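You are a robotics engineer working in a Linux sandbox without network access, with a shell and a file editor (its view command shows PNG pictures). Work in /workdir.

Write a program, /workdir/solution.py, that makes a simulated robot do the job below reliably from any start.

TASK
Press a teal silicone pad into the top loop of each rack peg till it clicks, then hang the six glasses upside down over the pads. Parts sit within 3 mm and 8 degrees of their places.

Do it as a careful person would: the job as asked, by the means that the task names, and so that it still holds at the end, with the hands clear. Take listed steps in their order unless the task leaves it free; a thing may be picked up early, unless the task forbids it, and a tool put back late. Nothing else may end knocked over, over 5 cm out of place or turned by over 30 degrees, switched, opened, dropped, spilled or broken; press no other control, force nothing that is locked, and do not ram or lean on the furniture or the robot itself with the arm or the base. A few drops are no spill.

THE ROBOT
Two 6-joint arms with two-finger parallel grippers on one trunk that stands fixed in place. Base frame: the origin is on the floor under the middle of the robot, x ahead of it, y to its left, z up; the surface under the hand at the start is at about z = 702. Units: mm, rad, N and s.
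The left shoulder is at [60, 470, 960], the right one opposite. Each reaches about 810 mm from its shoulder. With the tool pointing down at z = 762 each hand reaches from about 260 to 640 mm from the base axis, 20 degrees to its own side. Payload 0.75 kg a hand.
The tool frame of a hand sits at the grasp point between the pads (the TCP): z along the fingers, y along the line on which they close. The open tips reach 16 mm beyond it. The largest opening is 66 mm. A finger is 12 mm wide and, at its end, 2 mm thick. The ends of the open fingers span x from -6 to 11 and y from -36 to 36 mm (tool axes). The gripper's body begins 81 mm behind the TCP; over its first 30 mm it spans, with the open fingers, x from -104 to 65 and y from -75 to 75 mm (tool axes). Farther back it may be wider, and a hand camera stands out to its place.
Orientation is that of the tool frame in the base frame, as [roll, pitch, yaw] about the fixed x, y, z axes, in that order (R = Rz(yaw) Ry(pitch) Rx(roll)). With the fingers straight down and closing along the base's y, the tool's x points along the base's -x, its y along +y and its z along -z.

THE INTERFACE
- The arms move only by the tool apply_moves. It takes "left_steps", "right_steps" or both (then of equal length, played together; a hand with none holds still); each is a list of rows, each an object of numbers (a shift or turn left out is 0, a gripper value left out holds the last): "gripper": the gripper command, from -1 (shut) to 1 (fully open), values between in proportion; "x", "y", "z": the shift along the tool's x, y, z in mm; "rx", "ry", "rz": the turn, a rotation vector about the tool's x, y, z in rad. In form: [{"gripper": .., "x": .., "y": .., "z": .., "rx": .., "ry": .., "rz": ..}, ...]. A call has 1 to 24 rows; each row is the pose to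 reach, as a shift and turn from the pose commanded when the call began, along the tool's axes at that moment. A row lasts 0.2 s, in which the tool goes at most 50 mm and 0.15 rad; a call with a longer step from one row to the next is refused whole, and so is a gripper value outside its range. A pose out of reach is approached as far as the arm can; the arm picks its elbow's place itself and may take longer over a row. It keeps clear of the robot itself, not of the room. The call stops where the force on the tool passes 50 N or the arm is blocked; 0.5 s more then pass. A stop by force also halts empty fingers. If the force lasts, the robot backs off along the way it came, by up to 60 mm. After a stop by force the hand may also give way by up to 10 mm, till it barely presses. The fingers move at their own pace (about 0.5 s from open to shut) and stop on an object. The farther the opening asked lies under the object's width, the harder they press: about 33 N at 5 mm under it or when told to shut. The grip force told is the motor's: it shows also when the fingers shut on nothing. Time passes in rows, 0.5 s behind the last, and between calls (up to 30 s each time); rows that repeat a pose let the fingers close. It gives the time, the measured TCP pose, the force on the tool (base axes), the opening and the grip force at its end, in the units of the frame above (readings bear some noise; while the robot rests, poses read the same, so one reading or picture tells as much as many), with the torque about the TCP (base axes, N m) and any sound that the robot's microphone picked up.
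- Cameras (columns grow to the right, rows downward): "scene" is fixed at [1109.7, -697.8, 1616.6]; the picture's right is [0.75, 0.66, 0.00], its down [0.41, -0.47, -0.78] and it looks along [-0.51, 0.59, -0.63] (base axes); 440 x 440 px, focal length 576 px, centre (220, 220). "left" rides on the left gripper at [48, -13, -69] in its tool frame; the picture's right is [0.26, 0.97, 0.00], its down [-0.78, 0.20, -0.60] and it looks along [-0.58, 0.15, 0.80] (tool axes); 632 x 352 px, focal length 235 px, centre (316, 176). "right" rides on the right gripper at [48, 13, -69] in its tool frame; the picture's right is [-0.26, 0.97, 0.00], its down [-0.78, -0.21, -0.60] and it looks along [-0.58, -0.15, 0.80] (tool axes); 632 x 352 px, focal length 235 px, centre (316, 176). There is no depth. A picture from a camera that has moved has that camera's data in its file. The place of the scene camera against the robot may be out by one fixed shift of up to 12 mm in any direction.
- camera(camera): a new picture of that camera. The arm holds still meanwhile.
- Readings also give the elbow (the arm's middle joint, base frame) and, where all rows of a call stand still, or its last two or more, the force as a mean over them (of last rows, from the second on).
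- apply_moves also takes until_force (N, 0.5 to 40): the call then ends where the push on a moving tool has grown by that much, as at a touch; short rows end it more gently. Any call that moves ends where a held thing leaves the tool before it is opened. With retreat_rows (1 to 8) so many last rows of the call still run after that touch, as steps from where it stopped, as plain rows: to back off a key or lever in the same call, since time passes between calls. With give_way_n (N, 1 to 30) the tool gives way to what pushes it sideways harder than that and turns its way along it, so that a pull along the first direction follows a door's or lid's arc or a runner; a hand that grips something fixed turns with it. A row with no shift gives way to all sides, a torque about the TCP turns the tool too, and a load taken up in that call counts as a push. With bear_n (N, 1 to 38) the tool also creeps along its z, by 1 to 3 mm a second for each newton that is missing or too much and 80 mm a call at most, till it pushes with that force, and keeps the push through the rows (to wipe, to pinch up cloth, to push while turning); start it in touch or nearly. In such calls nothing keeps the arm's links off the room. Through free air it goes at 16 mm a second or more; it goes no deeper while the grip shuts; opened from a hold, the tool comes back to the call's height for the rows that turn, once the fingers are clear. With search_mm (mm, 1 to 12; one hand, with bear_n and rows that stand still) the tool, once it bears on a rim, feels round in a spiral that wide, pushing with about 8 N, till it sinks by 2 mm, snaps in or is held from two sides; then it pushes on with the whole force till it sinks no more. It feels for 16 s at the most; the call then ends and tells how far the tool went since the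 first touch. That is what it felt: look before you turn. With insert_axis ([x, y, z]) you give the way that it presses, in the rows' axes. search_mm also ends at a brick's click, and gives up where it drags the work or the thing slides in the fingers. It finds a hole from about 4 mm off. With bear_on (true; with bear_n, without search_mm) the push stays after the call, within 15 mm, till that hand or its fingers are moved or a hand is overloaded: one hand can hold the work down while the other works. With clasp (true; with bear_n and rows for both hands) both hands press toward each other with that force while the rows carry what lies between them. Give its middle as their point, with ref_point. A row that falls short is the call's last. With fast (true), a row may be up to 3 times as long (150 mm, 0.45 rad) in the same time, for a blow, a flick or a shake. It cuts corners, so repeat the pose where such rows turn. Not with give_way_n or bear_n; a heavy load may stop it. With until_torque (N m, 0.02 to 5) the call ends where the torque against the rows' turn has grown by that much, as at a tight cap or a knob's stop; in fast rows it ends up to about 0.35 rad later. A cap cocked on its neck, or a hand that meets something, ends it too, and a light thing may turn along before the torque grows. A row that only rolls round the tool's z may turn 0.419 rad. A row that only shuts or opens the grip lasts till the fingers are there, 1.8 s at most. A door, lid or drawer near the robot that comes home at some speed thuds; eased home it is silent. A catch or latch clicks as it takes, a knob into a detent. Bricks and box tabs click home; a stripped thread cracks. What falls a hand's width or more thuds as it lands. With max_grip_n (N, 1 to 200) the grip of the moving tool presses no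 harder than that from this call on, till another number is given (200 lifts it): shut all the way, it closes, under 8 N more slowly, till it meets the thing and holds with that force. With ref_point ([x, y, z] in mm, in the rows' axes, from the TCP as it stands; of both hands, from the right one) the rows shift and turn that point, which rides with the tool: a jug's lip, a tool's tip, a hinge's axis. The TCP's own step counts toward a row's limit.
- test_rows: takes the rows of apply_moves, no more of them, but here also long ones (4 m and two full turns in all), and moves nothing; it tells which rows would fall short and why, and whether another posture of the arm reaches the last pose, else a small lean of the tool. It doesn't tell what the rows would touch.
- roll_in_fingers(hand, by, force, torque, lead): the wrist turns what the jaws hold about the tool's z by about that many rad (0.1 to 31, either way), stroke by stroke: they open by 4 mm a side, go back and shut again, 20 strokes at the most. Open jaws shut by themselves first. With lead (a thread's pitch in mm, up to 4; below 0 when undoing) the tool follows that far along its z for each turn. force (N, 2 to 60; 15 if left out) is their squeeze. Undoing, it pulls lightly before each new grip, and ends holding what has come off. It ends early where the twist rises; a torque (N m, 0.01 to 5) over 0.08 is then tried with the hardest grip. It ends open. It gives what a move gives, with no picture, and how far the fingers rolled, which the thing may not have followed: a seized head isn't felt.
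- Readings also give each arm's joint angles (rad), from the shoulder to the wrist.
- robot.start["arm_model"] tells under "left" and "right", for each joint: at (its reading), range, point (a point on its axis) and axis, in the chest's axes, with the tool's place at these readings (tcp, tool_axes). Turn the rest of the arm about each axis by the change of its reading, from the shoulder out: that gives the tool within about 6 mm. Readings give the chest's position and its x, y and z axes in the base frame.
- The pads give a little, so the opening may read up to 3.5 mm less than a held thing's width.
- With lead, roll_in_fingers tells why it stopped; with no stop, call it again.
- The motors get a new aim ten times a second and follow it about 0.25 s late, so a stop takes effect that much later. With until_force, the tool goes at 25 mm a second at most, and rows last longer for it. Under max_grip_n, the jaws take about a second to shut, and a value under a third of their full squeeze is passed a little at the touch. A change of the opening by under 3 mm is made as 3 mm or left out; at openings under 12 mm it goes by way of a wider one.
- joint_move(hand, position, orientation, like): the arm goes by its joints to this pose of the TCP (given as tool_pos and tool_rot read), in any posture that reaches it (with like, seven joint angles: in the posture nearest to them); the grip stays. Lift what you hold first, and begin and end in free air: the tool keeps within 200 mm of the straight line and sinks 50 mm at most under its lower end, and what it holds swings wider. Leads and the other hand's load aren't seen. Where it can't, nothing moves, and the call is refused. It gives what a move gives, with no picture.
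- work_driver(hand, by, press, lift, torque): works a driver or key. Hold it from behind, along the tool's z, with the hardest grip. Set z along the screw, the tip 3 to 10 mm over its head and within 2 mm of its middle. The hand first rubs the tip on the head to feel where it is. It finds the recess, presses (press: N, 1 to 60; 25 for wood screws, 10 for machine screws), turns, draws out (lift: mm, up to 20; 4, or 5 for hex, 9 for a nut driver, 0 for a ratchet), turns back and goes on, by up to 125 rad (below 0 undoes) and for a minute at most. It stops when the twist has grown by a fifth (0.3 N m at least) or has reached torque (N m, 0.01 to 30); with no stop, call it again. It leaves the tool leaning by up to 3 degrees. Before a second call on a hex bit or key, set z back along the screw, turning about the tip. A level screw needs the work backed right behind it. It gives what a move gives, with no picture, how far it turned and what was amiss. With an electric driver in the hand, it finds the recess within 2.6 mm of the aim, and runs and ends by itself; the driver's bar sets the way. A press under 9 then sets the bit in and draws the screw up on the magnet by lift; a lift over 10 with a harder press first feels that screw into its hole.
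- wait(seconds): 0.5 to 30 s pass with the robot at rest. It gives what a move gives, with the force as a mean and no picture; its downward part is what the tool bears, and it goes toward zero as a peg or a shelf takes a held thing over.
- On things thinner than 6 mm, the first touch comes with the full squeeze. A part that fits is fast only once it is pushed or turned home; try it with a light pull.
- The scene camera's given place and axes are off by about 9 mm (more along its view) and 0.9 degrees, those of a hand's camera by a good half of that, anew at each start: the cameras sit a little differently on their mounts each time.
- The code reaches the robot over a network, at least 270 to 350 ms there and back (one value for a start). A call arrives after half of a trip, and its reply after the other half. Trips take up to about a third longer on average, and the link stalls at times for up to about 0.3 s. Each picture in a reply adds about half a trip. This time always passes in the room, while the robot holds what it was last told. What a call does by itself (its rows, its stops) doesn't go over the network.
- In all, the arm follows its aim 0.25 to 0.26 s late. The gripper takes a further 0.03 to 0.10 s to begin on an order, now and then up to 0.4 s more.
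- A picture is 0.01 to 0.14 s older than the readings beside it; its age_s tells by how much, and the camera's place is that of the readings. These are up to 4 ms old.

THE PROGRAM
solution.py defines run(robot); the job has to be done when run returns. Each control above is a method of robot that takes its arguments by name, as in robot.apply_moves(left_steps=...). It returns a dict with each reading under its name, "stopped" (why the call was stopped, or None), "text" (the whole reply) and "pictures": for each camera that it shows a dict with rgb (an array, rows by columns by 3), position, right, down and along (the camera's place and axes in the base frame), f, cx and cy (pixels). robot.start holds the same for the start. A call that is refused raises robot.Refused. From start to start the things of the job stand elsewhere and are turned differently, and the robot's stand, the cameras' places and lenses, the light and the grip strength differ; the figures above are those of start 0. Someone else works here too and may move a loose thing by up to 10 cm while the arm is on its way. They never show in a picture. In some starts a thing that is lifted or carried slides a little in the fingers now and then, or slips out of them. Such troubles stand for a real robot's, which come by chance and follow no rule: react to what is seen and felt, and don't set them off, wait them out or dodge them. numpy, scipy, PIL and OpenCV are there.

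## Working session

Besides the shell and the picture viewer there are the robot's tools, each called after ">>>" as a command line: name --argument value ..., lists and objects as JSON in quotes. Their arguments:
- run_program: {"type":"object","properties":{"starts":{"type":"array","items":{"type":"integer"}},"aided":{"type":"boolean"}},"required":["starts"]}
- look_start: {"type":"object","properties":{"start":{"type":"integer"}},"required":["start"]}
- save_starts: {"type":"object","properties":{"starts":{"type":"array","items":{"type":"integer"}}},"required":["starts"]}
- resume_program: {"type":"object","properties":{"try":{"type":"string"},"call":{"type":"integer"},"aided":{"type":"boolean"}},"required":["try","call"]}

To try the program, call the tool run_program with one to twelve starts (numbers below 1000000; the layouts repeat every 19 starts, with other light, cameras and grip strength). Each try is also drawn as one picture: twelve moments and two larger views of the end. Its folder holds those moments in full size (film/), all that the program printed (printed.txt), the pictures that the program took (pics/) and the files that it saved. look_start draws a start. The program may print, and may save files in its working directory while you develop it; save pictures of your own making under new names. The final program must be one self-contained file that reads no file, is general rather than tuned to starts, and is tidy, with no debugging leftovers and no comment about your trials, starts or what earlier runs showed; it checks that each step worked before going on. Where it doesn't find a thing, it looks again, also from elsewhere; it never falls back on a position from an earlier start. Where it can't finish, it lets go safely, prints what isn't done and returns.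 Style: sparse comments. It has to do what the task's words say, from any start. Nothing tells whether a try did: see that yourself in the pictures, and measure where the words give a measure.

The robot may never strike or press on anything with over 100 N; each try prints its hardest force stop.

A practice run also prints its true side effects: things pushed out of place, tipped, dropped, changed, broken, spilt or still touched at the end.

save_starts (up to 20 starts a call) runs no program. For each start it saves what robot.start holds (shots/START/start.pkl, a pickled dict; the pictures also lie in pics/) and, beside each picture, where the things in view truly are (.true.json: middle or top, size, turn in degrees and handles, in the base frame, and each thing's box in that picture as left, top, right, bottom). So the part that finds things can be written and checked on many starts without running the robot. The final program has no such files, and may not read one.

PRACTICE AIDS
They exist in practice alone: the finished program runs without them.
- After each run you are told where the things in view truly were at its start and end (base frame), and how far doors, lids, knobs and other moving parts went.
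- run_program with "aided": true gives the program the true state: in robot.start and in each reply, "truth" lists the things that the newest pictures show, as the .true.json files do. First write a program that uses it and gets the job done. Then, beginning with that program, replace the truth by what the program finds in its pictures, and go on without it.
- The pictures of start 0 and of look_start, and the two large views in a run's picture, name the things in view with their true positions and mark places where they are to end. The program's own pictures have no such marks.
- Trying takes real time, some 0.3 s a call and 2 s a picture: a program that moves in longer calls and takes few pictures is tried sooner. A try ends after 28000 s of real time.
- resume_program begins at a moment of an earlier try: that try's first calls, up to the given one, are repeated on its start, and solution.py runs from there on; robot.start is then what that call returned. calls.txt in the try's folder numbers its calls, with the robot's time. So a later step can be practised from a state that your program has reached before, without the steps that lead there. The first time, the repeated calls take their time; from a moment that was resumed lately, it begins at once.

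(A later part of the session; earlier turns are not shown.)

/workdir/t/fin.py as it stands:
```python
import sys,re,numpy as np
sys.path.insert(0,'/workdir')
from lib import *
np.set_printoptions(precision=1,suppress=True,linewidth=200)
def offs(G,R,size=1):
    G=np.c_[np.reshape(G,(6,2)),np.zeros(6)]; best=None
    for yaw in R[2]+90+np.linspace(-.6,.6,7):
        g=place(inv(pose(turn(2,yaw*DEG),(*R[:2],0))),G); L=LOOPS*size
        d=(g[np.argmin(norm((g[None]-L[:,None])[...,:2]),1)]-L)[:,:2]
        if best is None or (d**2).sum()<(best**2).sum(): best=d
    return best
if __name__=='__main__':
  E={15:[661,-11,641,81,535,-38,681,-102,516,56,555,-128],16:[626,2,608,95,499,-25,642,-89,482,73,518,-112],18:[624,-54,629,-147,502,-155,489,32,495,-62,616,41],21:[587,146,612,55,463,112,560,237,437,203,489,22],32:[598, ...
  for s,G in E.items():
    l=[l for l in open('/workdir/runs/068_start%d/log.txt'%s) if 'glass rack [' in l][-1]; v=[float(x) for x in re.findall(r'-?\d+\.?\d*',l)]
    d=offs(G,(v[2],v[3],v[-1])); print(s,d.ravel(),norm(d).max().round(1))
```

>>> run_program --starts '[128,129,130,131,132,133,134,135,136,139]'

```text
start 128: the program ran to its end; ended at 1945 s after 875 calls; force stops 0; side effects: none; picture: runs/132_start128/film.png
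truly, at the start (base frame, mm): embossed glass middle [410.0, 402.0, 749.0], turned -104.0 degrees; embossed glass middle [528.0, 443.0, 749.0], turned -64.0 degrees; embossed glass middle [444.0, 263.0, 749.0], turned -15.0 degrees; embossed glass middle [564.0, 204.0, 749.0], turned 24.0 degrees; embossed glass middle [653.0, 365.0, 749.0], turned 98.0 degrees; embossed glass middle [725.0, 223.0, 749.0], turned 86.0 degrees; silicone pad middle [457.0, -197.0, 705.0], turned -126.0 degrees; silicone pad middle [433.0, 13.0, 705.0], turned 116.0 degrees; silicone pad middle [363.0, -257.0, 705.0], turned 82.0 degrees; silicone pad middle [433.0, 126.0, 705.0], turned 74.0 degrees; silicone pad middle [438.0, -79.0, 705.0], turned -30.0 degrees; silicone pad middle [489.0, -284.0, 705.0], turned -123.0 degrees; glass rack middle [579.0, 20.0, 811.0], turned -84.0 degrees; drip tray middle [579.0, 20.0, 705.0], turned -84.0 degrees; folded paper middle [587.0, -280.0, 702.0], its own corners [[584.0, -217.0, 710.0], [584.0, -343.0, 697.0], [592.0, -343.0, 697.0], [590.0, -217.0, 710.0]], 100% lying open; folded paper middle [686.0, -198.0, 703.0], its own corners [[614.0, -236.0, 697.0], [718.0, -211.0, 697.0], [695.0, -165.0, 697.0], [611.0, -231.0, 697.0]], 100% lying open
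truly, at the end (base frame, mm): embossed glass middle [637.0, -87.0, 831.0], turned 106.0 degrees; embossed glass middle [644.0, 4.0, 831.0], turned -149.0 degrees; embossed glass middle [508.0, -77.0, 831.0], turned 162.0 degrees; embossed glass middle [517.0, 17.0, 831.0], turned -178.0 degrees; embossed glass middle [653.0, 99.0, 831.0], turned -41.0 degrees; embossed glass middle [524.0, 111.0, 831.0], turned 26.0 degrees; crisp box middle [527.0, -526.0, 718.0], turned -105.0 degrees
truly, parts that move: tea box flap turns from 0 (shut) to 160 (open) degrees: 128.7 at the start, 128.7 to 128.7 on the way, 128.7 at the end

start 129: the program ran to its end; ended at 2089 s after 933 calls; force stops 0; side effects: none; picture: runs/132_start129/film.png
truly, at the start (base frame, mm): embossed glass middle [374.0, 353.0, 750.0], turned -90.0 degrees; embossed glass middle [483.0, 402.0, 750.0], turned -63.0 degrees; embossed glass middle [394.0, 201.0, 750.0], turned -129.0 degrees; embossed glass middle [548.0, 200.0, 750.0], turned 7.0 degrees; embossed glass middle [626.0, 347.0, 750.0], turned -157.0 degrees; embossed glass middle [653.0, 201.0, 750.0], turned 111.0 degrees; silicone pad middle [564.0, -206.0, 706.0], turned 81.0 degrees; silicone pad middle [450.0, -174.0, 706.0], turned -151.0 degrees; silicone pad middle [317.0, -108.0, 706.0], turned -65.0 degrees; silicone pad middle [446.0, -9.0, 706.0], turned 32.0 degrees; silicone pad middle [486.0, -283.0, 706.0], turned 22.0 degrees; silicone pad middle [542.0, -272.0, 706.0], turned 96.0 degrees; glass rack middle [599.0, -12.0, 812.0], turned -79.0 degrees; drip tray middle [599.0, -12.0, 706.0], turned -79.0 degrees
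truly, at the end (base frame, mm): embossed glass middle [665.0, -118.0, 833.0], turned 87.0 degrees; embossed glass middle [668.0, -26.0, 833.0], turned -158.0 degrees; embossed glass middle [536.0, -111.0, 833.0], turned 88.0 degrees; embossed glass middle [540.0, -18.0, 833.0], turned 2.0 degrees; embossed glass middle [674.0, 69.0, 833.0], turned -39.0 degrees; embossed glass middle [546.0, 75.0, 833.0], turned -100.0 degrees
truly, parts that move: tea box flap turns from 0 (shut) to 160 (open) degrees: 152.1 at the start, 152.1 to 152.1 on the way, 152.1 at the end; left table drawer slides from 0 (shut) to 440 (open) mm: 0 at the start, 0 to 0 on the way, 0 at the end; bottle flip cap turns from 0 (shut) to 150 (open) degrees: 139.4 at the start, 139.4 to 139.4 on the way, 139.4 at the end

start 130: the program ran to its end; ended at 2036 s after 914 calls; force stops 0; side effects: none; picture: runs/132_start130/film.png
truly, at the start (base frame, mm): embossed glass middle [356.0, 384.0, 752.0], turned -62.0 degrees; embossed glass middle [493.0, 338.0, 752.0], turned -55.0 degrees; embossed glass middle [374.0, 165.0, 752.0], turned 133.0 degrees; embossed glass middle [509.0, 200.0, 752.0], turned 21.0 degrees; embossed glass middle [676.0, 366.0, 752.0], turned -29.0 degrees; embossed glass middle [711.0, 215.0, 752.0], turned -116.0 degrees; silicone pad middle [408.0, -72.0, 708.0], turned -167.0 degrees; silicone pad middle [445.0, -179.0, 708.0], turned 3.0 degrees; silicone pad middle [329.0, -184.0, 708.0], turned 10.0 degrees; silicone pad middle [436.0, -263.0, 708.0], turned 39.0 degrees; silicone pad middle [545.0, -239.0, 708.0], turned -105.0 degrees; silicone pad middle [530.0, -178.0, 708.0], turned 23.0 degrees; glass rack middle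 [564.0, 1.0, 815.0], turned -80.0 degrees; drip tray middle [564.0, 1.0, 708.0], turned -80.0 degrees; folded paper middle [595.0, -298.0, 706.0], its own corners [[587.0, -235.0, 713.0], [596.0, -361.0, 700.0], [603.0, -360.0, 700.0], [592.0, -235.0, 713.0]], 100% lying open; folded paper middle [685.0, -189.0, 706.0], its own corners [[603.0, -191.0, 703.0], [707.0, -216.0, 700.0], [707.0, -163.0, 700.0], [603.0, -186.0, 703.0]], 100% lying open
truly, at the end (base frame, mm): embossed glass middle [634.0, -117.0, 835.0], turned -129.0 degrees; embossed glass middle [511.0, -18.0, 835.0], turned 134.0 degrees; embossed glass middle [506.0, -112.0, 835.0], turned 13.0 degrees; embossed glass middle [640.0, -24.0, 835.0], turned -102.0 degrees; embossed glass middle [644.0, 69.0, 835.0], turned -114.0 degrees; embossed glass middle [515.0, 77.0, 835.0], turned 46.0 degrees
truly, parts that move: tea box flap turns from 0 (shut) to 160 (open) degrees: 143.9 at the start, 143.9 to 143.9 on the way, 143.9 at the end

start 131: the program ran to its end; ended at 3096 s after 1336 calls; force stops 0; side effects: none; picture: runs/132_start131/film.png
truly, at the start (base frame, mm): embossed glass middle [369.0, 39.0, 763.0], turned 106.0 degrees; embossed glass middle [344.0, 448.0, 763.0], turned 0.0 degrees; embossed glass middle [403.0, 315.0, 763.0], turned 163.0 degrees; embossed glass middle [509.0, 199.0, 763.0], turned 33.0 degrees; embossed glass middle [706.0, 352.0, 763.0], turned 50.0 degrees; embossed glass middle [718.0, 194.0, 763.0], turned 98.0 degrees; silicone pad middle [380.0, -131.0, 720.0], turned 99.0 degrees; silicone pad middle [488.0, -195.0, 720.0], turned 101.0 degrees; silicone pad middle [352.0, -373.0, 720.0], turned 4.0 degrees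; silicone pad middle [601.0, -157.0, 720.0], turned -21.0 degrees; silicone pad middle [533.0, -327.0, 720.0], turned -28.0 degrees; silicone pad middle [495.0, -270.0, 720.0], turned -51.0 degrees; glass rack middle [554.0, 20.0, 824.0], turned -75.0 degrees; drip tray middle [554.0, 20.0, 720.0], turned -75.0 degrees; folded paper middle [612.0, -274.0, 718.0], its own corners [[598.0, -213.0, 725.0], [619.0, -337.0, 713.0], [626.0, -336.0, 713.0], [604.0, -212.0, 725.0]], 100% lying open
truly, at the end (base frame, mm): embossed glass middle [625.0, 17.0, 843.0], turned 172.0 degrees; embossed glass middle [624.0, -74.0, 843.0], turned -176.0 degrees; embossed glass middle [499.0, -75.0, 843.0], turned 0.0 degrees; embossed glass middle [500.0, 17.0, 843.0], turned 157.0 degrees; embossed glass middle [624.0, 107.0, 843.0], turned -48.0 degrees; embossed glass middle [499.0, 108.0, 843.0], turned 32.0 degrees
truly, parts that move: tea box flap turns from 0 (shut) to 160 (open) degrees: 130.6 at the start, 130.6 to 130.6 on the way, 130.6 at the end; bottle flip cap turns from 0 (shut) to 150 (open) degrees: 140.8 at the start, 140.8 to 140.8 on the way, 140.8 at the end

start 132: the program ran to its end; ended at 1873 s after 829 calls; force stops 0; side effects: none; picture: runs/132_start132/film.png
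truly, at the start (base frame, mm): embossed glass middle [438.0, 396.0, 756.0], turned -151.0 degrees; embossed glass middle [668.0, 424.0, 756.0], turned 145.0 degrees; embossed glass middle [386.0, 41.0, 756.0], turned 57.0 degrees; embossed glass middle [646.0, 146.0, 756.0], turned 4.0 degrees; embossed glass middle [690.0, 301.0, 756.0], turned 171.0 degrees; embossed glass middle [454.0, 206.0, 756.0], turned -82.0 degrees; silicone pad middle [397.0, -367.0, 712.0], turned -165.0 degrees; silicone pad middle [418.0, -186.0, 712.0], turned 168.0 degrees; silicone pad middle [225.0, -350.0, 712.0], turned 161.0 degrees; silicone pad middle [498.0, -321.0, 712.0], turned 36.0 degrees; silicone pad middle [412.0, -70.0, 712.0], turned 40.0 degrees; silicone pad middle [510.0, -228.0, 712.0], turned -134.0 degrees; glass rack middle [558.0, -45.0, 818.0], turned -86.0 degrees
truly, at the end (base frame, mm): embossed glass middle [612.0, -141.0, 839.0], turned -35.0 degrees; embossed glass middle [480.0, -53.0, 839.0], turned 163.0 degrees; embossed glass middle [484.0, -144.0, 839.0], turned 88.0 degrees; embossed glass middle [476.0, 42.0, 839.0], turned -140.0 degrees; embossed glass middle [604.0, 48.0, 839.0], turned -164.0 degrees; embossed glass middle [609.0, -47.0, 839.0], turned 37.0 degrees; tea box flap middle [546.0, -483.0, 795.0], turned to 148.7 degrees (shut 0.0, open 160.0); crisp box middle [484.0, -589.0, 727.0], turned -107.0 degrees; folded paper middle [554.0, -345.0, 709.0], its own corners [[554.0, -282.0, 717.0], [549.0, -408.0, 704.0], [556.0, -408.0, 704.0], [559.0, -282.0, 717.0]], 100% lying open
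truly, parts that move: tea box flap turns from 0 (shut) to 160 (open) degrees: 148.7 at the start, 148.7 to 148.7 on the way, 148.7 at the end

start 133: the program ran to its end; ended at 1831 s after 821 calls; force stops 0; side effects: none; picture: runs/132_start133/film.png
truly, at the start (base frame, mm): embossed glass middle [382.0, 405.0, 754.0], turned -75.0 degrees; embossed glass middle [507.0, 433.0, 754.0], turned -70.0 degrees; embossed glass middle [414.0, 233.0, 754.0], turned -18.0 degrees; embossed glass middle [552.0, 224.0, 754.0], turned 31.0 degrees; embossed glass middle [694.0, 382.0, 754.0], turned 76.0 degrees; embossed glass middle [756.0, 221.0, 754.0], turned -162.0 degrees; silicone pad middle [433.0, -37.0, 709.0], turned 77.0 degrees; silicone pad middle [473.0, -287.0, 709.0], turned -97.0 degrees; silicone pad middle [320.0, -17.0, 709.0], turned -104.0 degrees; silicone pad middle [406.0, -137.0, 709.0], turned 27.0 degrees; silicone pad middle [473.0, -222.0, 709.0], turned 86.0 degrees; silicone pad middle [531.0, -301.0, 709.0], turned -85.0 degrees; glass rack middle [574.0, 17.0, 816.0], turned -85.0 degrees; drip tray middle [574.0, 17.0, 709.0], turned -85.0 degrees; folded paper middle [580.0, -283.0, 707.0], its own corners [[577.0, -220.0, 714.0], [576.0, -346.0, 702.0], [583.0, -346.0, 702.0], [583.0, -220.0, 714.0]], 100% lying open; folded paper middle [675.0, -202.0, 707.0], its own corners [[598.0, -229.0, 702.0], [705.0, -219.0, 702.0], [689.0, -170.0, 702.0], [596.0, -224.0, 702.0]], 100% lying open
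truly, at the end (base frame, mm): embossed glass middle [629.0, -89.0, 836.0], turned 78.0 degrees; embossed glass middle [638.0, 4.0, 836.0], turned -150.0 degrees; embossed glass middle [502.0, -77.0, 836.0], turned -25.0 degrees; embossed glass middle [511.0, 15.0, 836.0], turned -34.0 degrees; embossed glass middle [646.0, 98.0, 836.0], turned 144.0 degrees; embossed glass middle [520.0, 111.0, 836.0], turned 46.0 degrees; crisp box middle [517.0, -528.0, 724.0], turned -106.0 degrees
truly, parts that move: tea box flap turns from 0 (shut) to 160 (open) degrees: 147.8 at the start, 147.8 to 147.8 on the way, 147.8 at the end; left table drawer slides from 0 (shut) to 440 (open) mm: 33.8 at the start, 33.8 to 33.8 on the way, 33.8 at the end

start 134: the program ran to its end; ended at 2660 s after 1236 calls; force stops 0; side effects: none; picture: runs/132_start134/film.png
truly, at the start (base frame, mm): embossed glass middle [371.0, 392.0, 764.0], turned 136.0 degrees; embossed glass middle [561.0, 312.0, 764.0], turned 93.0 degrees; embossed glass middle [418.0, 177.0, 764.0], turned 144.0 degrees; embossed glass middle [552.0, 142.0, 764.0], turned 24.0 degrees; embossed glass middle [695.0, 306.0, 764.0], turned 107.0 degrees; embossed glass middle [699.0, 152.0, 764.0], turned 84.0 degrees; silicone pad middle [366.0, -76.0, 720.0], turned -110.0 degrees; silicone pad middle [368.0, -395.0, 720.0], turned 88.0 degrees; silicone pad middle [212.0, -242.0, 720.0], turned -22.0 degrees; silicone pad middle [454.0, -246.0, 720.0], turned 103.0 degrees; silicone pad middle [386.0, -332.0, 720.0], turned -69.0 degrees; silicone pad middle [396.0, -205.0, 720.0], turned -6.0 degrees; glass rack middle [546.0, -65.0, 826.0], turned -91.0 degrees; drip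 tray middle [546.0, -65.0, 720.0], turned -91.0 degrees
truly, at the end (base frame, mm): embossed glass middle [590.0, -182.0, 847.0], turned 177.0 degrees; embossed glass middle [609.0, -90.0, 847.0], turned -141.0 degrees; embossed glass middle [465.0, -155.0, 847.0], turned 4.0 degrees; embossed glass middle [483.0, -64.0, 847.0], turned -96.0 degrees; embossed glass middle [628.0, 3.0, 847.0], turned -130.0 degrees; embossed glass middle [504.0, 29.0, 847.0], turned -164.0 degrees; folded paper middle [516.0, -364.0, 717.0], its own corners [[521.0, -301.0, 725.0], [505.0, -426.0, 712.0], [512.0, -427.0, 712.0], [526.0, -301.0, 725.0]], 100% lying open; tea box flap middle [743.0, -377.0, 1001.0], turned to 127.9 degrees (shut 0.0, open 160.0); crisp box middle [425.0, -600.0, 736.0], turned -112.0 degrees; folded paper middle [560.0, -415.0, 715.0], its own corners [[579.0, -356.0, 712.0], [534.0, -472.0, 720.0], [541.0, -475.0, 719.0], [584.0, -358.0, 712.0]], 100% lying open; folded paper middle [571.0, -453.0, 723.0], its own corners [[506.0, -454.0, 723.0], [636.0, -459.0, 725.0], [636.0, -452.0, 724.0], [506.0, -448.0, 723.0]], 100% lying open; folded paper middle [575.0, -399.0, 720.0], its own corners [[516.0, -385.0, 718.0], [600.0, -425.0, 717.0], [610.0, -390.0, 715.0], [517.0, -380.0, 717.0]], 100% lying open
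truly, parts that move: tea box flap turns from 0 (shut) to 160 (open) degrees: 127.9 at the start, 127.9 to 127.9 on the way, 127.9 at the end; left table drawer slides from 0 (shut) to 440 (open) mm: 0 at the start, 0 to 0 on the way, 0 at the end
Broke off a step: the right arm can't reach

start 135: the program ran to its end; ended at 2179 s after 932 calls; force stops 0; side effects: none; picture: runs/132_start135/film.png
truly, at the start (base frame, mm): embossed glass middle [260.0, 490.0, 761.0], turned 22.0 degrees; embossed glass middle [446.0, 540.0, 761.0], turned -26.0 degrees; embossed glass middle [372.0, 335.0, 761.0], turned 56.0 degrees; embossed glass middle [343.0, 184.0, 761.0], turned 13.0 degrees; embossed glass middle [529.0, 464.0, 761.0], turned 91.0 degrees; embossed glass middle [675.0, 287.0, 761.0], turned 121.0 degrees; silicone pad middle [417.0, -72.0, 717.0], turned 109.0 degrees; silicone pad middle [513.0, -118.0, 717.0], turned 129.0 degrees; silicone pad middle [334.0, 44.0, 717.0], turned 163.0 degrees; silicone pad middle [454.0, -173.0, 717.0], turned 102.0 degrees; silicone pad middle [593.0, -56.0, 717.0], turned -61.0 degrees; silicone pad middle [540.0, -197.0, 717.0], turned -145.0 degrees; glass rack middle [521.0, 138.0, 823.0], turned -72.0 degrees; drip tray middle [521.0, 138.0, 717.0], turned -72.0 degrees; folded paper middle [591.0, -154.0, 714.0], its own corners [[575.0, -93.0, 722.0], [601.0, -216.0, 709.0], [608.0, -215.0, 709.0], [581.0, -92.0, 722.0]], 100% lying open; folded paper middle [665.0, -66.0, 715.0], its own corners [[627.0, -138.0, 714.0], [700.0, -60.0, 709.0], [654.0, -33.0, 709.0], [622.0, -136.0, 714.0]], 100% lying open
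truly, at the end (base frame, mm): embossed glass middle [596.0, 45.0, 844.0], turned 132.0 degrees; embossed glass middle [469.0, 138.0, 844.0], turned -102.0 degrees; embossed glass middle [468.0, 45.0, 844.0], turned 114.0 degrees; embossed glass middle [598.0, 136.0, 844.0], turned -82.0 degrees; embossed glass middle [599.0, 231.0, 844.0], turned -120.0 degrees; embossed glass middle [470.0, 233.0, 844.0], turned 171.0 degrees; crisp box middle [583.0, -407.0, 733.0], turned -93.0 degrees; glass rack middle [533.0, 147.0, 823.0], turned -90.0 degrees
truly, parts that move: tea box flap turns from 0 (shut) to 160 (open) degrees: 150.3 at the start, 150.3 to 150.3 on the way, 150.3 at the end; bottle flip cap turns from 0 (shut) to 150 (open) degrees: 128 at the start, 128 to 128 on the way, 128 at the end; left table drawer slides from 0 (shut) to 440 (open) mm: 79.9 at the start, 79.9 to 79.9 on the way, 79.9 at the end

start 136: the program ran to its end; ended at 1892 s after 855 calls; force stops 0; side effects: none; picture: runs/132_start136/film.png
truly, at the start (base frame, mm): embossed glass middle [355.0, 323.0, 755.0], turned -19.0 degrees; embossed glass middle [603.0, 403.0, 755.0], turned -156.0 degrees; embossed glass middle [367.0, 165.0, 755.0], turned -87.0 degrees; embossed glass middle [492.0, 158.0, 755.0], turned 27.0 degrees; embossed glass middle [661.0, 269.0, 755.0], turned -168.0 degrees; embossed glass middle [624.0, 114.0, 755.0], turned 72.0 degrees; silicone pad middle [382.0, 63.0, 711.0], turned 65.0 degrees; silicone pad middle [562.0, -301.0, 711.0], turned 155.0 degrees; silicone pad middle [264.0, -343.0, 711.0], turned 178.0 degrees; silicone pad middle [495.0, -355.0, 711.0], turned -74.0 degrees; silicone pad middle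 [421.0, -298.0, 711.0], turned 113.0 degrees; silicone pad middle [405.0, -118.0, 711.0], turned 130.0 degrees; glass rack middle [560.0, -97.0, 817.0], turned -82.0 degrees
truly, at the end (base frame, mm): embossed glass middle [616.0, -204.0, 838.0], turned -40.0 degrees; embossed glass middle [497.0, -96.0, 838.0], turned 7.0 degrees; embossed glass middle [486.0, -188.0, 838.0], turned -123.0 degrees; embossed glass middle [625.0, -112.0, 838.0], turned -84.0 degrees; embossed glass middle [636.0, -18.0, 838.0], turned -146.0 degrees; embossed glass middle [510.0, -2.0, 838.0], turned 131.0 degrees; folded paper middle [578.0, -397.0, 708.0], its own corners [[573.0, -334.0, 716.0], [577.0, -460.0, 703.0], [584.0, -460.0, 703.0], [578.0, -334.0, 716.0]], 100% lying open
truly, parts that move: tea box flap turns from 0 (shut) to 160 (open) degrees: 131 at the start, 131 to 131 on the way, 131 at the end

start 139: the program ran to its end; ended at 2608 s after 1207 calls; force stops 0; side effects: drip tray was pushed out of place; picture: runs/132_start139/film.png
truly, at the start (base frame, mm): embossed glass middle [402.0, 429.0, 760.0], turned -114.0 degrees; embossed glass middle [506.0, 563.0, 760.0], turned -70.0 degrees; embossed glass middle [433.0, 274.0, 760.0], turned 77.0 degrees; embossed glass middle [570.0, 280.0, 760.0], turned 38.0 degrees; embossed glass middle [592.0, 422.0, 760.0], turned 63.0 degrees; embossed glass middle [763.0, 236.0, 760.0], turned 87.0 degrees; silicone pad middle [488.0, -210.0, 716.0], turned -108.0 degrees; silicone pad middle [448.0, 93.0, 716.0], turned 14.0 degrees; silicone pad middle [393.0, -197.0, 716.0], turned 87.0 degrees; silicone pad middle [583.0, -144.0, 716.0], turned 146.0 degrees; silicone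 pad middle [457.0, -8.0, 716.0], turned 178.0 degrees; silicone pad middle [553.0, -226.0, 716.0], turned -79.0 degrees; glass rack middle [609.0, 81.0, 823.0], turned -80.0 degrees; folded paper middle [635.0, -215.0, 714.0], its own corners [[627.0, -153.0, 721.0], [637.0, -279.0, 709.0], [645.0, -278.0, 709.0], [633.0, -152.0, 721.0]], 100% lying open; drip tray middle [609.0, 81.0, 716.0], turned -80.0 degrees; tea box flap middle [652.0, -366.0, 785.0], turned to 144.7 degrees (shut 0.0, open 160.0)
truly, at the end (base frame, mm): embossed glass middle [426.0, -324.0, 843.0], turned 141.0 degrees; embossed glass middle [359.0, -283.0, 843.0], turned 146.0 degrees; embossed glass middle [341.0, -416.0, 844.0], turned 136.0 degrees; embossed glass middle [298.0, -204.0, 843.0], turned -68.0 degrees; embossed glass middle [273.0, 84.0, 760.0], turned -81.0 degrees; embossed glass middle [763.0, 236.0, 760.0], turned 87.0 degrees; silicone pad middle [208.0, -297.0, 878.0], turned 113.0 degrees; silicone pad middle [277.0, -362.0, 878.0], turned 135.0 degrees; glass rack middle [315.0, -310.0, 823.0], turned -44.0 degrees; drip tray middle [316.0, -309.0, 716.0], turned -44.0 degrees; tea box flap middle [652.0, -366.0, 785.0], turned to 144.7 degrees (shut 0.0, open 160.0); crisp box middle [592.0, -468.0, 730.0], turned -101.0 degrees
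truly, parts that move: tea box flap turns from 0 (shut) to 160 (open) degrees: 144.7 at the start, 144.7 to 144.7 on the way, 144.7 at the end; left table drawer slides from 0 (shut) to 440 (open) mm: 78.6 at the start, 78.6 to 78.6 on the way, 78.6 at the end
Broke off a step: a glass doesn't come to rest on its pad
Broke off a step: the rack wasn't found
Not done: 2 glasses aren't hung
Not done: 1 glasses may hang off the middle of their pads
Not done: the rack isn't back in its place
```

```bash
cd /workdir && ./F 132 | grep -v slide: ; ./P 132; cat t/fin2.py; grep -h ' afar [0-9]' runs/132*/log.txt | awk '{printf "%s:%s ",$4,$6} NR%6==0{print ""}'
```

```text
== 132_start128
875 1944 END [1.79 1.8 1.62 0.78 1.74 0.54]
== 132_start129
653 1439 ! left OOR row 4 (row 4: the arm is stretched; short by 8.0 mm and 0.017 rad)
654 1441 ! left OOR row 5 (row 5: the arm is stretched; short by 3.0 mm and 0.052 rad)
654 1441 FAILED the right arm finds no clear way
688 1519 ! stopped in row 9 (left hand): the held thing left the tool; the commanded pose is now the measured one None
688 1519 FAILED the left arm was stopped in row 9 (left hand): the held thing left the tool; the commanded pose is now the measured one
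933 2089 END [0.69 0.3 1.12 1.05 1.28 1.31]
== 132_start130
491 1073 FAILED the right hand doesn't get hold of a glass
914 2036 END [0.95 1.94 1.06 0.89 1.93 0.53]
== 132_start131
1336 3096 END [1.75 0.52 1.89 0.67 1.41 0.18]
== 132_start132
829 1872 END [0.93 0.43 0.27 0.29 0.63 0.23]
== 132_start133
821 1831 END [0.41 0.47 0.06 0.45 0.58 0.52]
== 132_start134
185 412 FAILED the right arm can't reach
226 494 FAILED the right arm can't reach
266 574 FAILED the right arm can't reach
307 656 FAILED the right arm can't reach
351 742 FAILED the right arm can't reach
392 824 FAILED the right arm can't reach
433 905 FAILED the right arm can't reach
511 1089 FAILED a pad lies where no hand can get at it
1236 2660 END [1.14 0.59 0.57 0.8 0.58 0.31]
== 132_start135
645 1501 ! stopped in row 7 (right hand): the held thing left the tool; the commanded pose is now the measured one None
646 1504 FAILED the right arm was stopped in row 7 (right hand): the held thing left the tool; the commanded pose is now the measured one
932 2179 END [0.35 0.74 1.19 0.38 2.49 0.52]
== 132_start136
256 568 FAILED a pad has moved
855 1892 END [2.42 0.25 0.85 0.24 0.4 0.29]
== 132_start139
535 1184 FAILED a hung glass isn't made out
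536 1188 ! None thud, thud
650 1437 FAILED the rack wasn't found
732 1627 FAILED a glass doesn't come to rest on its pad
760 1687 FAILED a glass doesn't come to rest on its pad
786 1744 FAILED a glass doesn't come to rest on its pad
812 1800 FAILED a glass doesn't come to rest on its pad
838 1857 FAILED a glass doesn't come to rest on its pad
851 1886 FAILED the rack wasn't found
909 2003 FAILED the rack wasn't found
967 2121 FAILED the rack wasn't found
1027 2243 FAILED the rack wasn't found
1087 2364 FAILED the rack wasn't found
1145 2482 FAILED the rack wasn't found
1203 2600 FAILED the rack wasn't found
1207 2608 END [0.74 0.3 inf 0.94]
128:  p2,1n1 p5,1n1 p1,2,1n0 p4,1n1 p0,1n0 p3,1n1 p2,1 p5,2 p1,1 p4,1 p0,1 p3,1
129:  p2,1n0 p5,1n1 p1,1n1 p4,1n1 p0,6,1n8 F p3,- F p3,- p3,2,1n3 p2,1 p5,1 p1,1 p4,1 p0,1 p3,1
130:  p2,1n1 p5,1n2 F p1,- p1,1n1 p4,2,1n1 p0,1n1 p3,1n0 p2,1 p5,2 p1,1 p4,1 p0,2 p3,1
131:  p2,1n1 p5,0n1 p1,0n1 p4,1n1 p0,4,0n5 p3,2,1n4 p2,0 p5,0 p1,0 p4,1 p0,0 p3,1 p2,3,1 p5,3,1 p1,2 p4,1 p0,0 p3,1 p2,1 p5,1 p1,2 p4,1 p0,0 p3,1 p2,1 p5,1 p1,2 p4,0 p0,1 p3,2,1 p2,1 p5,1 p1,2 p4,0 p0,1 p3,1
132:  p2,1n0 p5,2,1n0 p1,1n2 p4,1n1 p0,2,1n3 p3,1n2 p2,1 p5,1 p1,1 p4,1 p0,1 p3,1
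133:  p2,1n1 p5,0n1 p1,0n0 p4,1n1 p0,1n1 p3,1n1 p2,1 p5,1 p1,1 p4,1 p0,1 p3,1
134:  F F F F F F F F p2,1n0 p5,1n1 p1,1n0 p4,2,1n1 p0,4,1n3 p3,2,1n2 p2,1 p5,1 p1,0 p4,1 p0,1 p3,1
135:  p2,2,2,1n0 p5,0n1 p1,0n1 p4,1n0 p0 F,-,1 p3,0n3 p2,0 p5,1 p1,1 p4,1 p0,1 p3,0
136:  F p2,1n1 p5,2,1n1 p1,3,1n4 p4,1n1 p0,2,0n3 p3,1n2 p2,2 p5,0 p1,1 p4,1 p0,0 p3,1
139:  p2,1n0 p5,0n1 p1,-,0 F p4,- p4,14,1n28 F p0,- p0 F F F F F F F F F F F F
"""offsets of the glasses from the best-fitting peg pattern"""
from fin import *
def pattern(G):
    G=np.reshape(G,(6,2)).astype(float); G=G[:,0]+1j*G[:,1]; L=LOOPS[:,0]+1j*LOOPS[:,1]; best=None
    for a in np.arange(-40,41,5):
        r=np.exp(1j*a*DEG); g=G[np.argmin(abs((G-G.mean())[None]-(r*(L-L.mean()))[:,None]),1)]
        A=np.c_[L,np.ones(6)]; c=np.linalg.lstsq(A,g,rcond=None)[0]; d=g-A@c
        if len(set(g))==6 and (best is None or abs(d).max()<abs(best[0]).max()): best=d,c
    d,c=best; return np.c_[(d/c[0]).real,(d/c[0]).imag].round(1).tolist(),'scale %.3f rack %.0f %.0f yaw %.0f'%(abs(c[0]),c[1].real,c[1].imag,np.angle(c[0])/DEG-90)
if __name__=='__main__':
    for l in sys.stdin:
        v=[float(x) for x in l.split()]; print(int(v[0]),*pattern(v[1:13]),v[13:])
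2:1.79 5:1.8 1:1.62 4:0.78 0:1.74 3:0.54 
2:0.69 5:0.3 1:1.12 4:1.05 0:1.28 3:1.31 
2:0.95 5:1.94 1:1.06 4:0.89 0:1.93 3:0.53 
5:2.47 2:2.77 4:0.93 1:1.99 3:0.78 0:0.35 
2:0.92 5:1.47 1:1.57 4:0.4 0:1.3 3:2.53 
5:1.41 2:0.67 4:0.52 1:1.75 3:0.18 0:1.89 
5:0.43 2:0.93 4:0.29 1:0.27 3:0.23 0:0.63 
2:0.41 5:0.47 1:0.06 4:0.45 0:0.58 3:0.52 
2:1.14 5:0.59 1:0.57 4:0.8 0:0.58 3:0.31 
2:0.35 5:0.74 1:1.19 4:0.38 0:2.49 3:0.52 
2:2.42 5:0.25 1:0.85 4:0.24 0:0.4 3:0.29 
```

```bash
cd /workdir/t && cat > e132.txt <<'EOF'
128 637 -87 644 4 508 -77 517 17 653 99 524 111 579 20 -84
129 665 -118 668 -26 536 -111 540 -18 674 69 546 75 599 -12 -79
130 634 -117 511 -18 506 -112 640 -24 644 69 515 77 564 1 -80
131 625 17 624 -74 499 -75 500 17 624 107 499 108 554 20 -75
132 612 -141 480 -53 484 -144 476 42 604 48 609 -47 558 -45 -86
133 629 -89 638 4 502 -77 511 15 646 98 520 111 574 17 -85
134 590 -182 609 -90 465 -155 483 -64 628 3 504 29 546 -65 -91
135 596 45 469 138 468 45 598 136 599 231 470 233 521 138 -72
136 616 -204 497 -96 486 -188 625 -112 636 -18 510 -2 560 -97 -82
EOF
python fin2.py < e132.txt; cd ..; ./L 132_start139 | awk '$1>=505 && $1<=740' | grep -v 'settle\|foot\|rim ' | cut -c1-150 | head -90
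```

```text
128 [[0.7, -0.9], [0.0, -0.9], [1.0, 1.3], [-1.2, -0.3], [0.1, 0.9], [-0.7, -0.1]] scale 1.001 rack 581 19 yaw -95 [579.0, 20.0, -84.0]
129 [[0.7, -0.4], [-0.3, -0.5], [1.6, 0.5], [-0.2, -1.1], [-1.3, 0.8], [-0.5, 0.7]] scale 0.997 rack 605 -14 yaw -93 [599.0, -12.0, -79.0]
130 [[0.6, -1.6], [1.2, 0.8], [-0.1, 1.0], [-1.0, -0.1], [-0.2, 0.3], [-0.5, -0.4]] scale 1.001 rack 575 -13 yaw -93 [564.0, 1.0, -80.0]
131 [[0.3, -1.6], [1.3, 1.0], [0.3, 0.6], [-0.9, -0.6], [0.1, 1.0], [-0.9, -0.4]] scale 0.971 rack 561 24 yaw -90 [554.0, 20.0, -75.0]
132 [[0.0, -0.0], [1.1, 0.2], [0.2, -0.6], [-0.6, -0.7], [-0.5, -0.5], [-0.3, 1.7]] scale 1.000 rack 543 -41 yaw -88 [558.0, -45.0, -86.0]
133 [[-0.5, -0.5], [0.3, 0.3], [0.1, 0.0], [0.1, 0.7], [0.1, -0.6], [-0.2, 0.1]] scale 0.998 rack 575 18 yaw -95 [574.0, 17.0, -85.0]
134 [[-0.3, -0.1], [0.2, 0.3], [0.4, -0.3], [0.5, -0.1], [-0.9, -0.1], [0.1, 0.5]] scale 1.000 rack 548 -69 yaw -102 [546.0, -65.0, -91.0]
135 [[0.9, -0.7], [1.0, -0.6], [0.1, 1.6], [-0.8, -0.3], [-0.7, -0.1], [-0.5, 0.1]] scale 0.999 rack 533 146 yaw -91 [521.0, 138.0, -72.0]
136 [[-0.3, -1.0], [0.1, -0.3], [2.2, 0.6], [0.3, -0.3], [-1.3, 0.2], [-1.1, 0.9]] scale 1.001 rack 562 -95 yaw -97 [560.0, -97.0, -82.0]
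509 1117 at [-0.15 0.21 -0.16 0.7 -0.55 0.39]
510 1119 gripw 64.6
512 1124 taken 64.6
512 1124 stance 1 30.0 1.68 0.76
512 1124 stance 1 22.5 3.07 0.77
512 1124 hang 1
519 1150 held [0.56 5.1 0.01 -1.68 0.12 -1.37] 0.55 62.2
525 1165 down [0.89 0.65 0.26] -5.0 [-1. -1.6 6.5]
526 1165 held [0.54 5.12 0.02 -1.75 0.07 -1.52] 0.57 62.2
529 1170 drop [-0.33 0.22 -1.17] [1. 0.1]
533 1176 hung [-4.5 4.59 2.37] [-0.21 -0.04] 0.25 off None
533 1176 tilted [-2.24 6.95 0.32 -3.66 -8.17 -3.08] 0.22
535 1184 FAILED a hung glass isn't made out
536 1188 ! None thud, thud
537 1188 by pads [0. 0. -29.37 45.38 -72.38 0. ] [0.37]
539 1192 by pads [0. 0. -28.61 44.78 -72.04 0. ] [0.37]
541 1194 by pads [0. 0. 6.56 14.2 -66.21 0. ] [0.35]
543 1199 by pads [0. 0. 30.14 -118.15 -136.71 0. ] [0.29]
574 1262 survey 15 pads [[378.0, -576.0], [149.0, -212.0], [251.0, -37.0], [529.0, -510.0], [405.0, -531.0]] glasses [[566.0, 277.0], [588.0, 418.0], 
574 1262 stance 4 -21.25 2.38 0.46
574 1262 hang 4
581 1282 hung [-0.44 21.76 -1.28] [0.24 0.13] 0.11 off None
581 1282 tilted [21.99 24.3 -2.53 -15.76 14.27 1.33] 0.16
583 1288 glass [566. 277. 708.66] left lean 4.01
593 1310 pinch 3.5
593 1310 handover 320.0 120.0 170 70.0 15.0 0.32 [0.19 0.79 1.96 1.46 1.81 -1.24] [1.27 0.9 1.29 -2.01 0.58 0.63]
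595 1320 offered 3.0
605 1340 at [0.03 -0.03 0.17 0.36 0.78 0.33]
606 1342 gripw 62.2
608 1347 taken 62.2
608 1347 stance 4 -27.5 0.81 0.36
608 1347 stance 4 -21.25 2.38 0.46
608 1347 hang 4
612 1362 held [0.67 0.35 -0.01 -1.48 0.11 0.78] 0.6 61.6
617 1374 down [-2. 5.83 1.33] -3.0 [-6.6 0.9 12.8]
618 1374 held [-1.03 -8.87 -0.09 1.59 -0.19 0.7 ] 0.53 61.4
618 1374 under 0.48
623 1384 drop [-0.42 0.39 -1.79] [1. 0.1]
627 1392 hung [-0.43 -0.85 -0.3 ] [-0.82 -0.06] 0.65 off [-13.77 4.36]
630 1399 at [0.01 -0.2 0.66 0.83 0.72 0.39]
631 1401 gripw 63.5
632 1401 held [-0.07 -0.96 0.02 1.84 -0.16 0.46] 0.61 63.5
635 1407 drop [-0.58 0.36 -1.44] [1. 0.1]
639 1413 hung [-0.76 -0.38 -0.32] [0.05 -0.14] 0.63 off [-0.94 -0. ]
641 1419 nudged [-28.01 -0.49]
644 1427 by pads [0. 0. 4.9 -18.26 -102.29 0. ] [0.38]
646 1430 by pads [0. 0. 4.81 -18.6 -102.48 0. ] [0.38]
648 1433 by pads [0. 0. -33.52 -83.12 -128.83 0. ] [0.4]
650 1437 by pads [0. 0. 24.63 -109.62 -127.58 0. ] [0.29]
650 1437 FAILED the rack wasn't found
652 1440 by pads [0. 0. 4.94 -18.27 -101.88 0. ] [0.38]
654 1443 by pads [0. 0. 4.87 -18.51 -102.09 0. ] [0.38]
656 1446 by pads [0. 0. -33.59 -82.65 -129.14 0. ] [0.4]
658 1450 by pads [0. 0. 26.96 -105.38 -128.24 0. ] [0.29]
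677 1487 survey 9 pads [[158.0, -201.0], [295.0, -21.0], [412.0, -289.0]] glasses [[590.0, 420.0], [760.0, 232.0]]
677 1487 stance 0 22.5 3.97 0.54
677 1487 hang 0
683 1503 hung [-1.73 7.67 1.7 ] [-0.11 0.06] 0.13 off None
683 1503 tilted [0.33 12.8 -0.05 2.54 3.5 -5.74] 0.18
685 1510 glass [590. 419.5 708.66] left lean 4.01
695 1530 pinch 2.9
695 1530 handover 320.0 120.0 170 70.0 15.0 0.32 [0.19 0.79 1.96 1.47 1.81 1.95] [1.27 0.9 1.29 -2.01 0.58 0.63]
698 1544 offered 2.9
708 1565 at [-0.23 0.1 -0.19 0.86 -0.16 -0.92]
709 1567 gripw 63.8
711 1572 taken 63.8
711 1572 stance 0 28.75 2.18 0.53
711 1572 stance 0 22.5 3.97 0.54
711 1572 hang 0
717 1596 held [0.9 -0.2 -0. 0.6 0.51 -1.2 ] 0.52 63.0
728 1620 down [-1.17 0.32 -15.13] -15.0 [1.1 -0.5 0.8]
729 1620 held [1.79 0.11 -0.01 0.41 0.79 -1.31] 0.53 63.0
729 1620 under 0.07
732 1627 FAILED a glass doesn't come to rest on its pad
734 1633 by pads [0. 0. -34.45 -45.79 -6.03 0. ] [0.24]
736 1636 by pads [0. 0. 66.67 18.75 7.8 0. ] [0.32]
738 1639 by pads [0. 0. -35.19 -27.74 -50.9 0. ] [0.34]
740 1644 by pads [0. 0. -43.93 -37.74 1.68 0. ] [0.25]
740 1644 stance 0 28.75 2.18 0.53
740 1644 stance 0 22.5 3.97 0.54
740 1644 hang 0
```

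View /workdir/runs/132_start139/film.png

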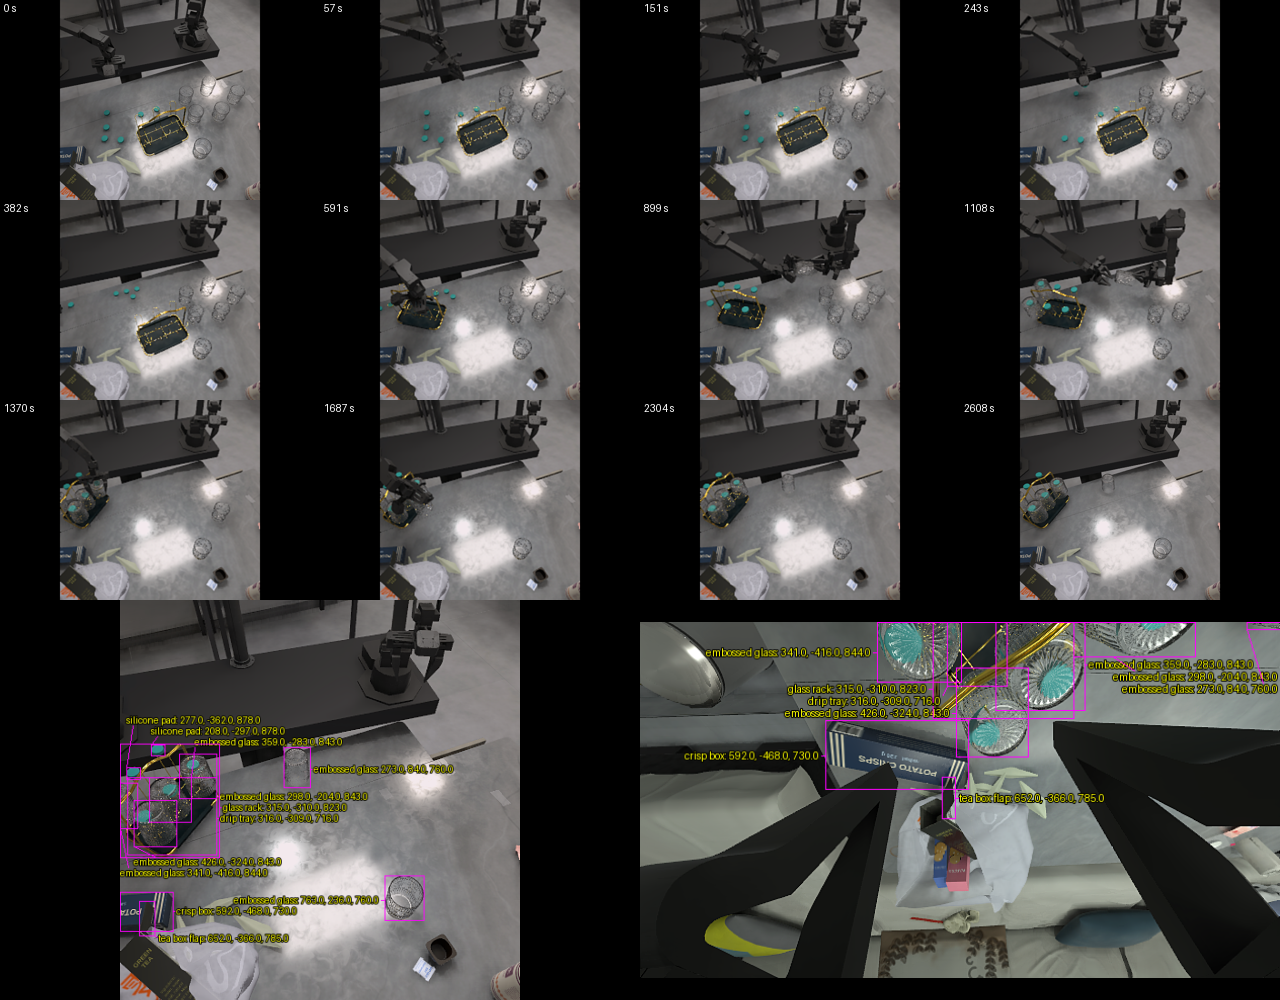

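```bash
cd /workdir && cat t/pv.py | head -30; python t/pv.py 132_start139 519 526 533 537; sed -n '519,537p' runs/132_start139/calls.txt | cut -c1-220; sed -n 1,45p src/d_rack.py
```

```text
"""pv.py run n1 n2 ...: the pictures of these calls side by side in /tmp/b.png"""
from views import *
P=picmap(sys.argv[1]); ims=[]
for n in sys.argv[2:]:
    n=min(P,key=lambda k:abs(k-int(n))); im=np.ascontiguousarray((255*(np.array(Image.open(P[n]).convert('RGB'))/255.)**.7).astype(np.uint8)); cv2.putText(im,str(n),(5,20),0,.6,(255,255,0),1); ims.append(im)
if len(ims)%2: ims.append(0*ims[0])
Image.fromarray(np.vstack([np.hstack(ims[i:i+2]) for i in range(0,len(ims),2)])).save("/tmp/b.png")
519 1150.6 s camera
520 1153.5 s apply_moves
521 1156.1 s apply_moves
522 1158.4 s apply_moves
523 1161.0 s apply_moves
524 1162.9 s apply_moves
525 1164.8 s apply_moves
526 1165.1 s camera
527 1167.0 s apply_moves
528 1168.8 s apply_moves
529 1170.3 s apply_moves
530 1171.9 s apply_moves
531 1174.0 s apply_moves
532 1176.4 s apply_moves
533 1176.7 s camera
534 1180.9 s apply_moves
535 1183.8 s apply_moves
536 1188.4 s apply_moves
537 1188.8 s camera
# ---- The rack: x across it, y along its handle, z up from the table

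LOOPS = grid([64.2, -63.3], [86.7, -8.6, -101.9], [165])


def handle(y):
    return np.c_[0 * y, y, 198.2 + 28 * np.cos(np.minimum(np.abs(y) / 42.1, np.pi / 2))]


def rack_wires():
    """Rows of point, tangent and radius."""
    rows = []

    def wire(points, radius):
        points = np.asarray(points, float)
        rows.append(np.c_[(points[1:] + points[:-1]) / 2, unit(np.diff(points, axis=0)), [radius] * (len(points) - 1)])

    for loop in LOOPS:
        out = np.sign(loop[0]) * X
        knee, foot = loop - 8.5 * out - 1.5 * Z, loop - 23.2 * out + [3, 0, -130.3]
        for half in (-15.05 * Y, 15.05 * Y):
            wire(np.linspace(foot, knee, 11) + half, 1.25)
            wire(np.linspace(knee, loop, 3) + half, 1.25)
        t = np.linspace(0, np.pi, 11)[:, None]
        wire(loop + 15.6 * (Y * np.cos(t) + out * np.sin(t)), 1.25)
    for s in (-1, 1):
        wire(np.linspace((0.6 + 25.5 * s, -100, 29), (0.6 + 25.5 * s, 100, 29), 17), 1.6)
        wire(np.linspace((-45, 129.6 * s, 7.4), (45, 129.6 * s, 7.4), 7), 3)
        for across_sign in (-1, 1):
            wire((ring(30.6, 7.4, 20)[:6] + [53.1, 98.9, 0]) * [across_sign, s, 1], 3)
        wire(np.linspace((0, 127.9 * s, 30), (0, 123.3 * s, 185), 11), 3.7)
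        wire(handle(s * np.linspace(70, 110, 5)), 3.7)
    wire(handle(np.linspace(-50, 50, 11)), 3.7)
    return np.vstack(rows)


WIRES = rack_wires()


def gold(rgb):
    image = balanced(rgb)
    r, g, b = image.transpose(2, 0, 1)
    return np.clip(((r + g) / 2 - b - 0.5 * np.abs(0.85 * r - g)) / (image.mean(2) + 30), -0.05, 0.5)
```

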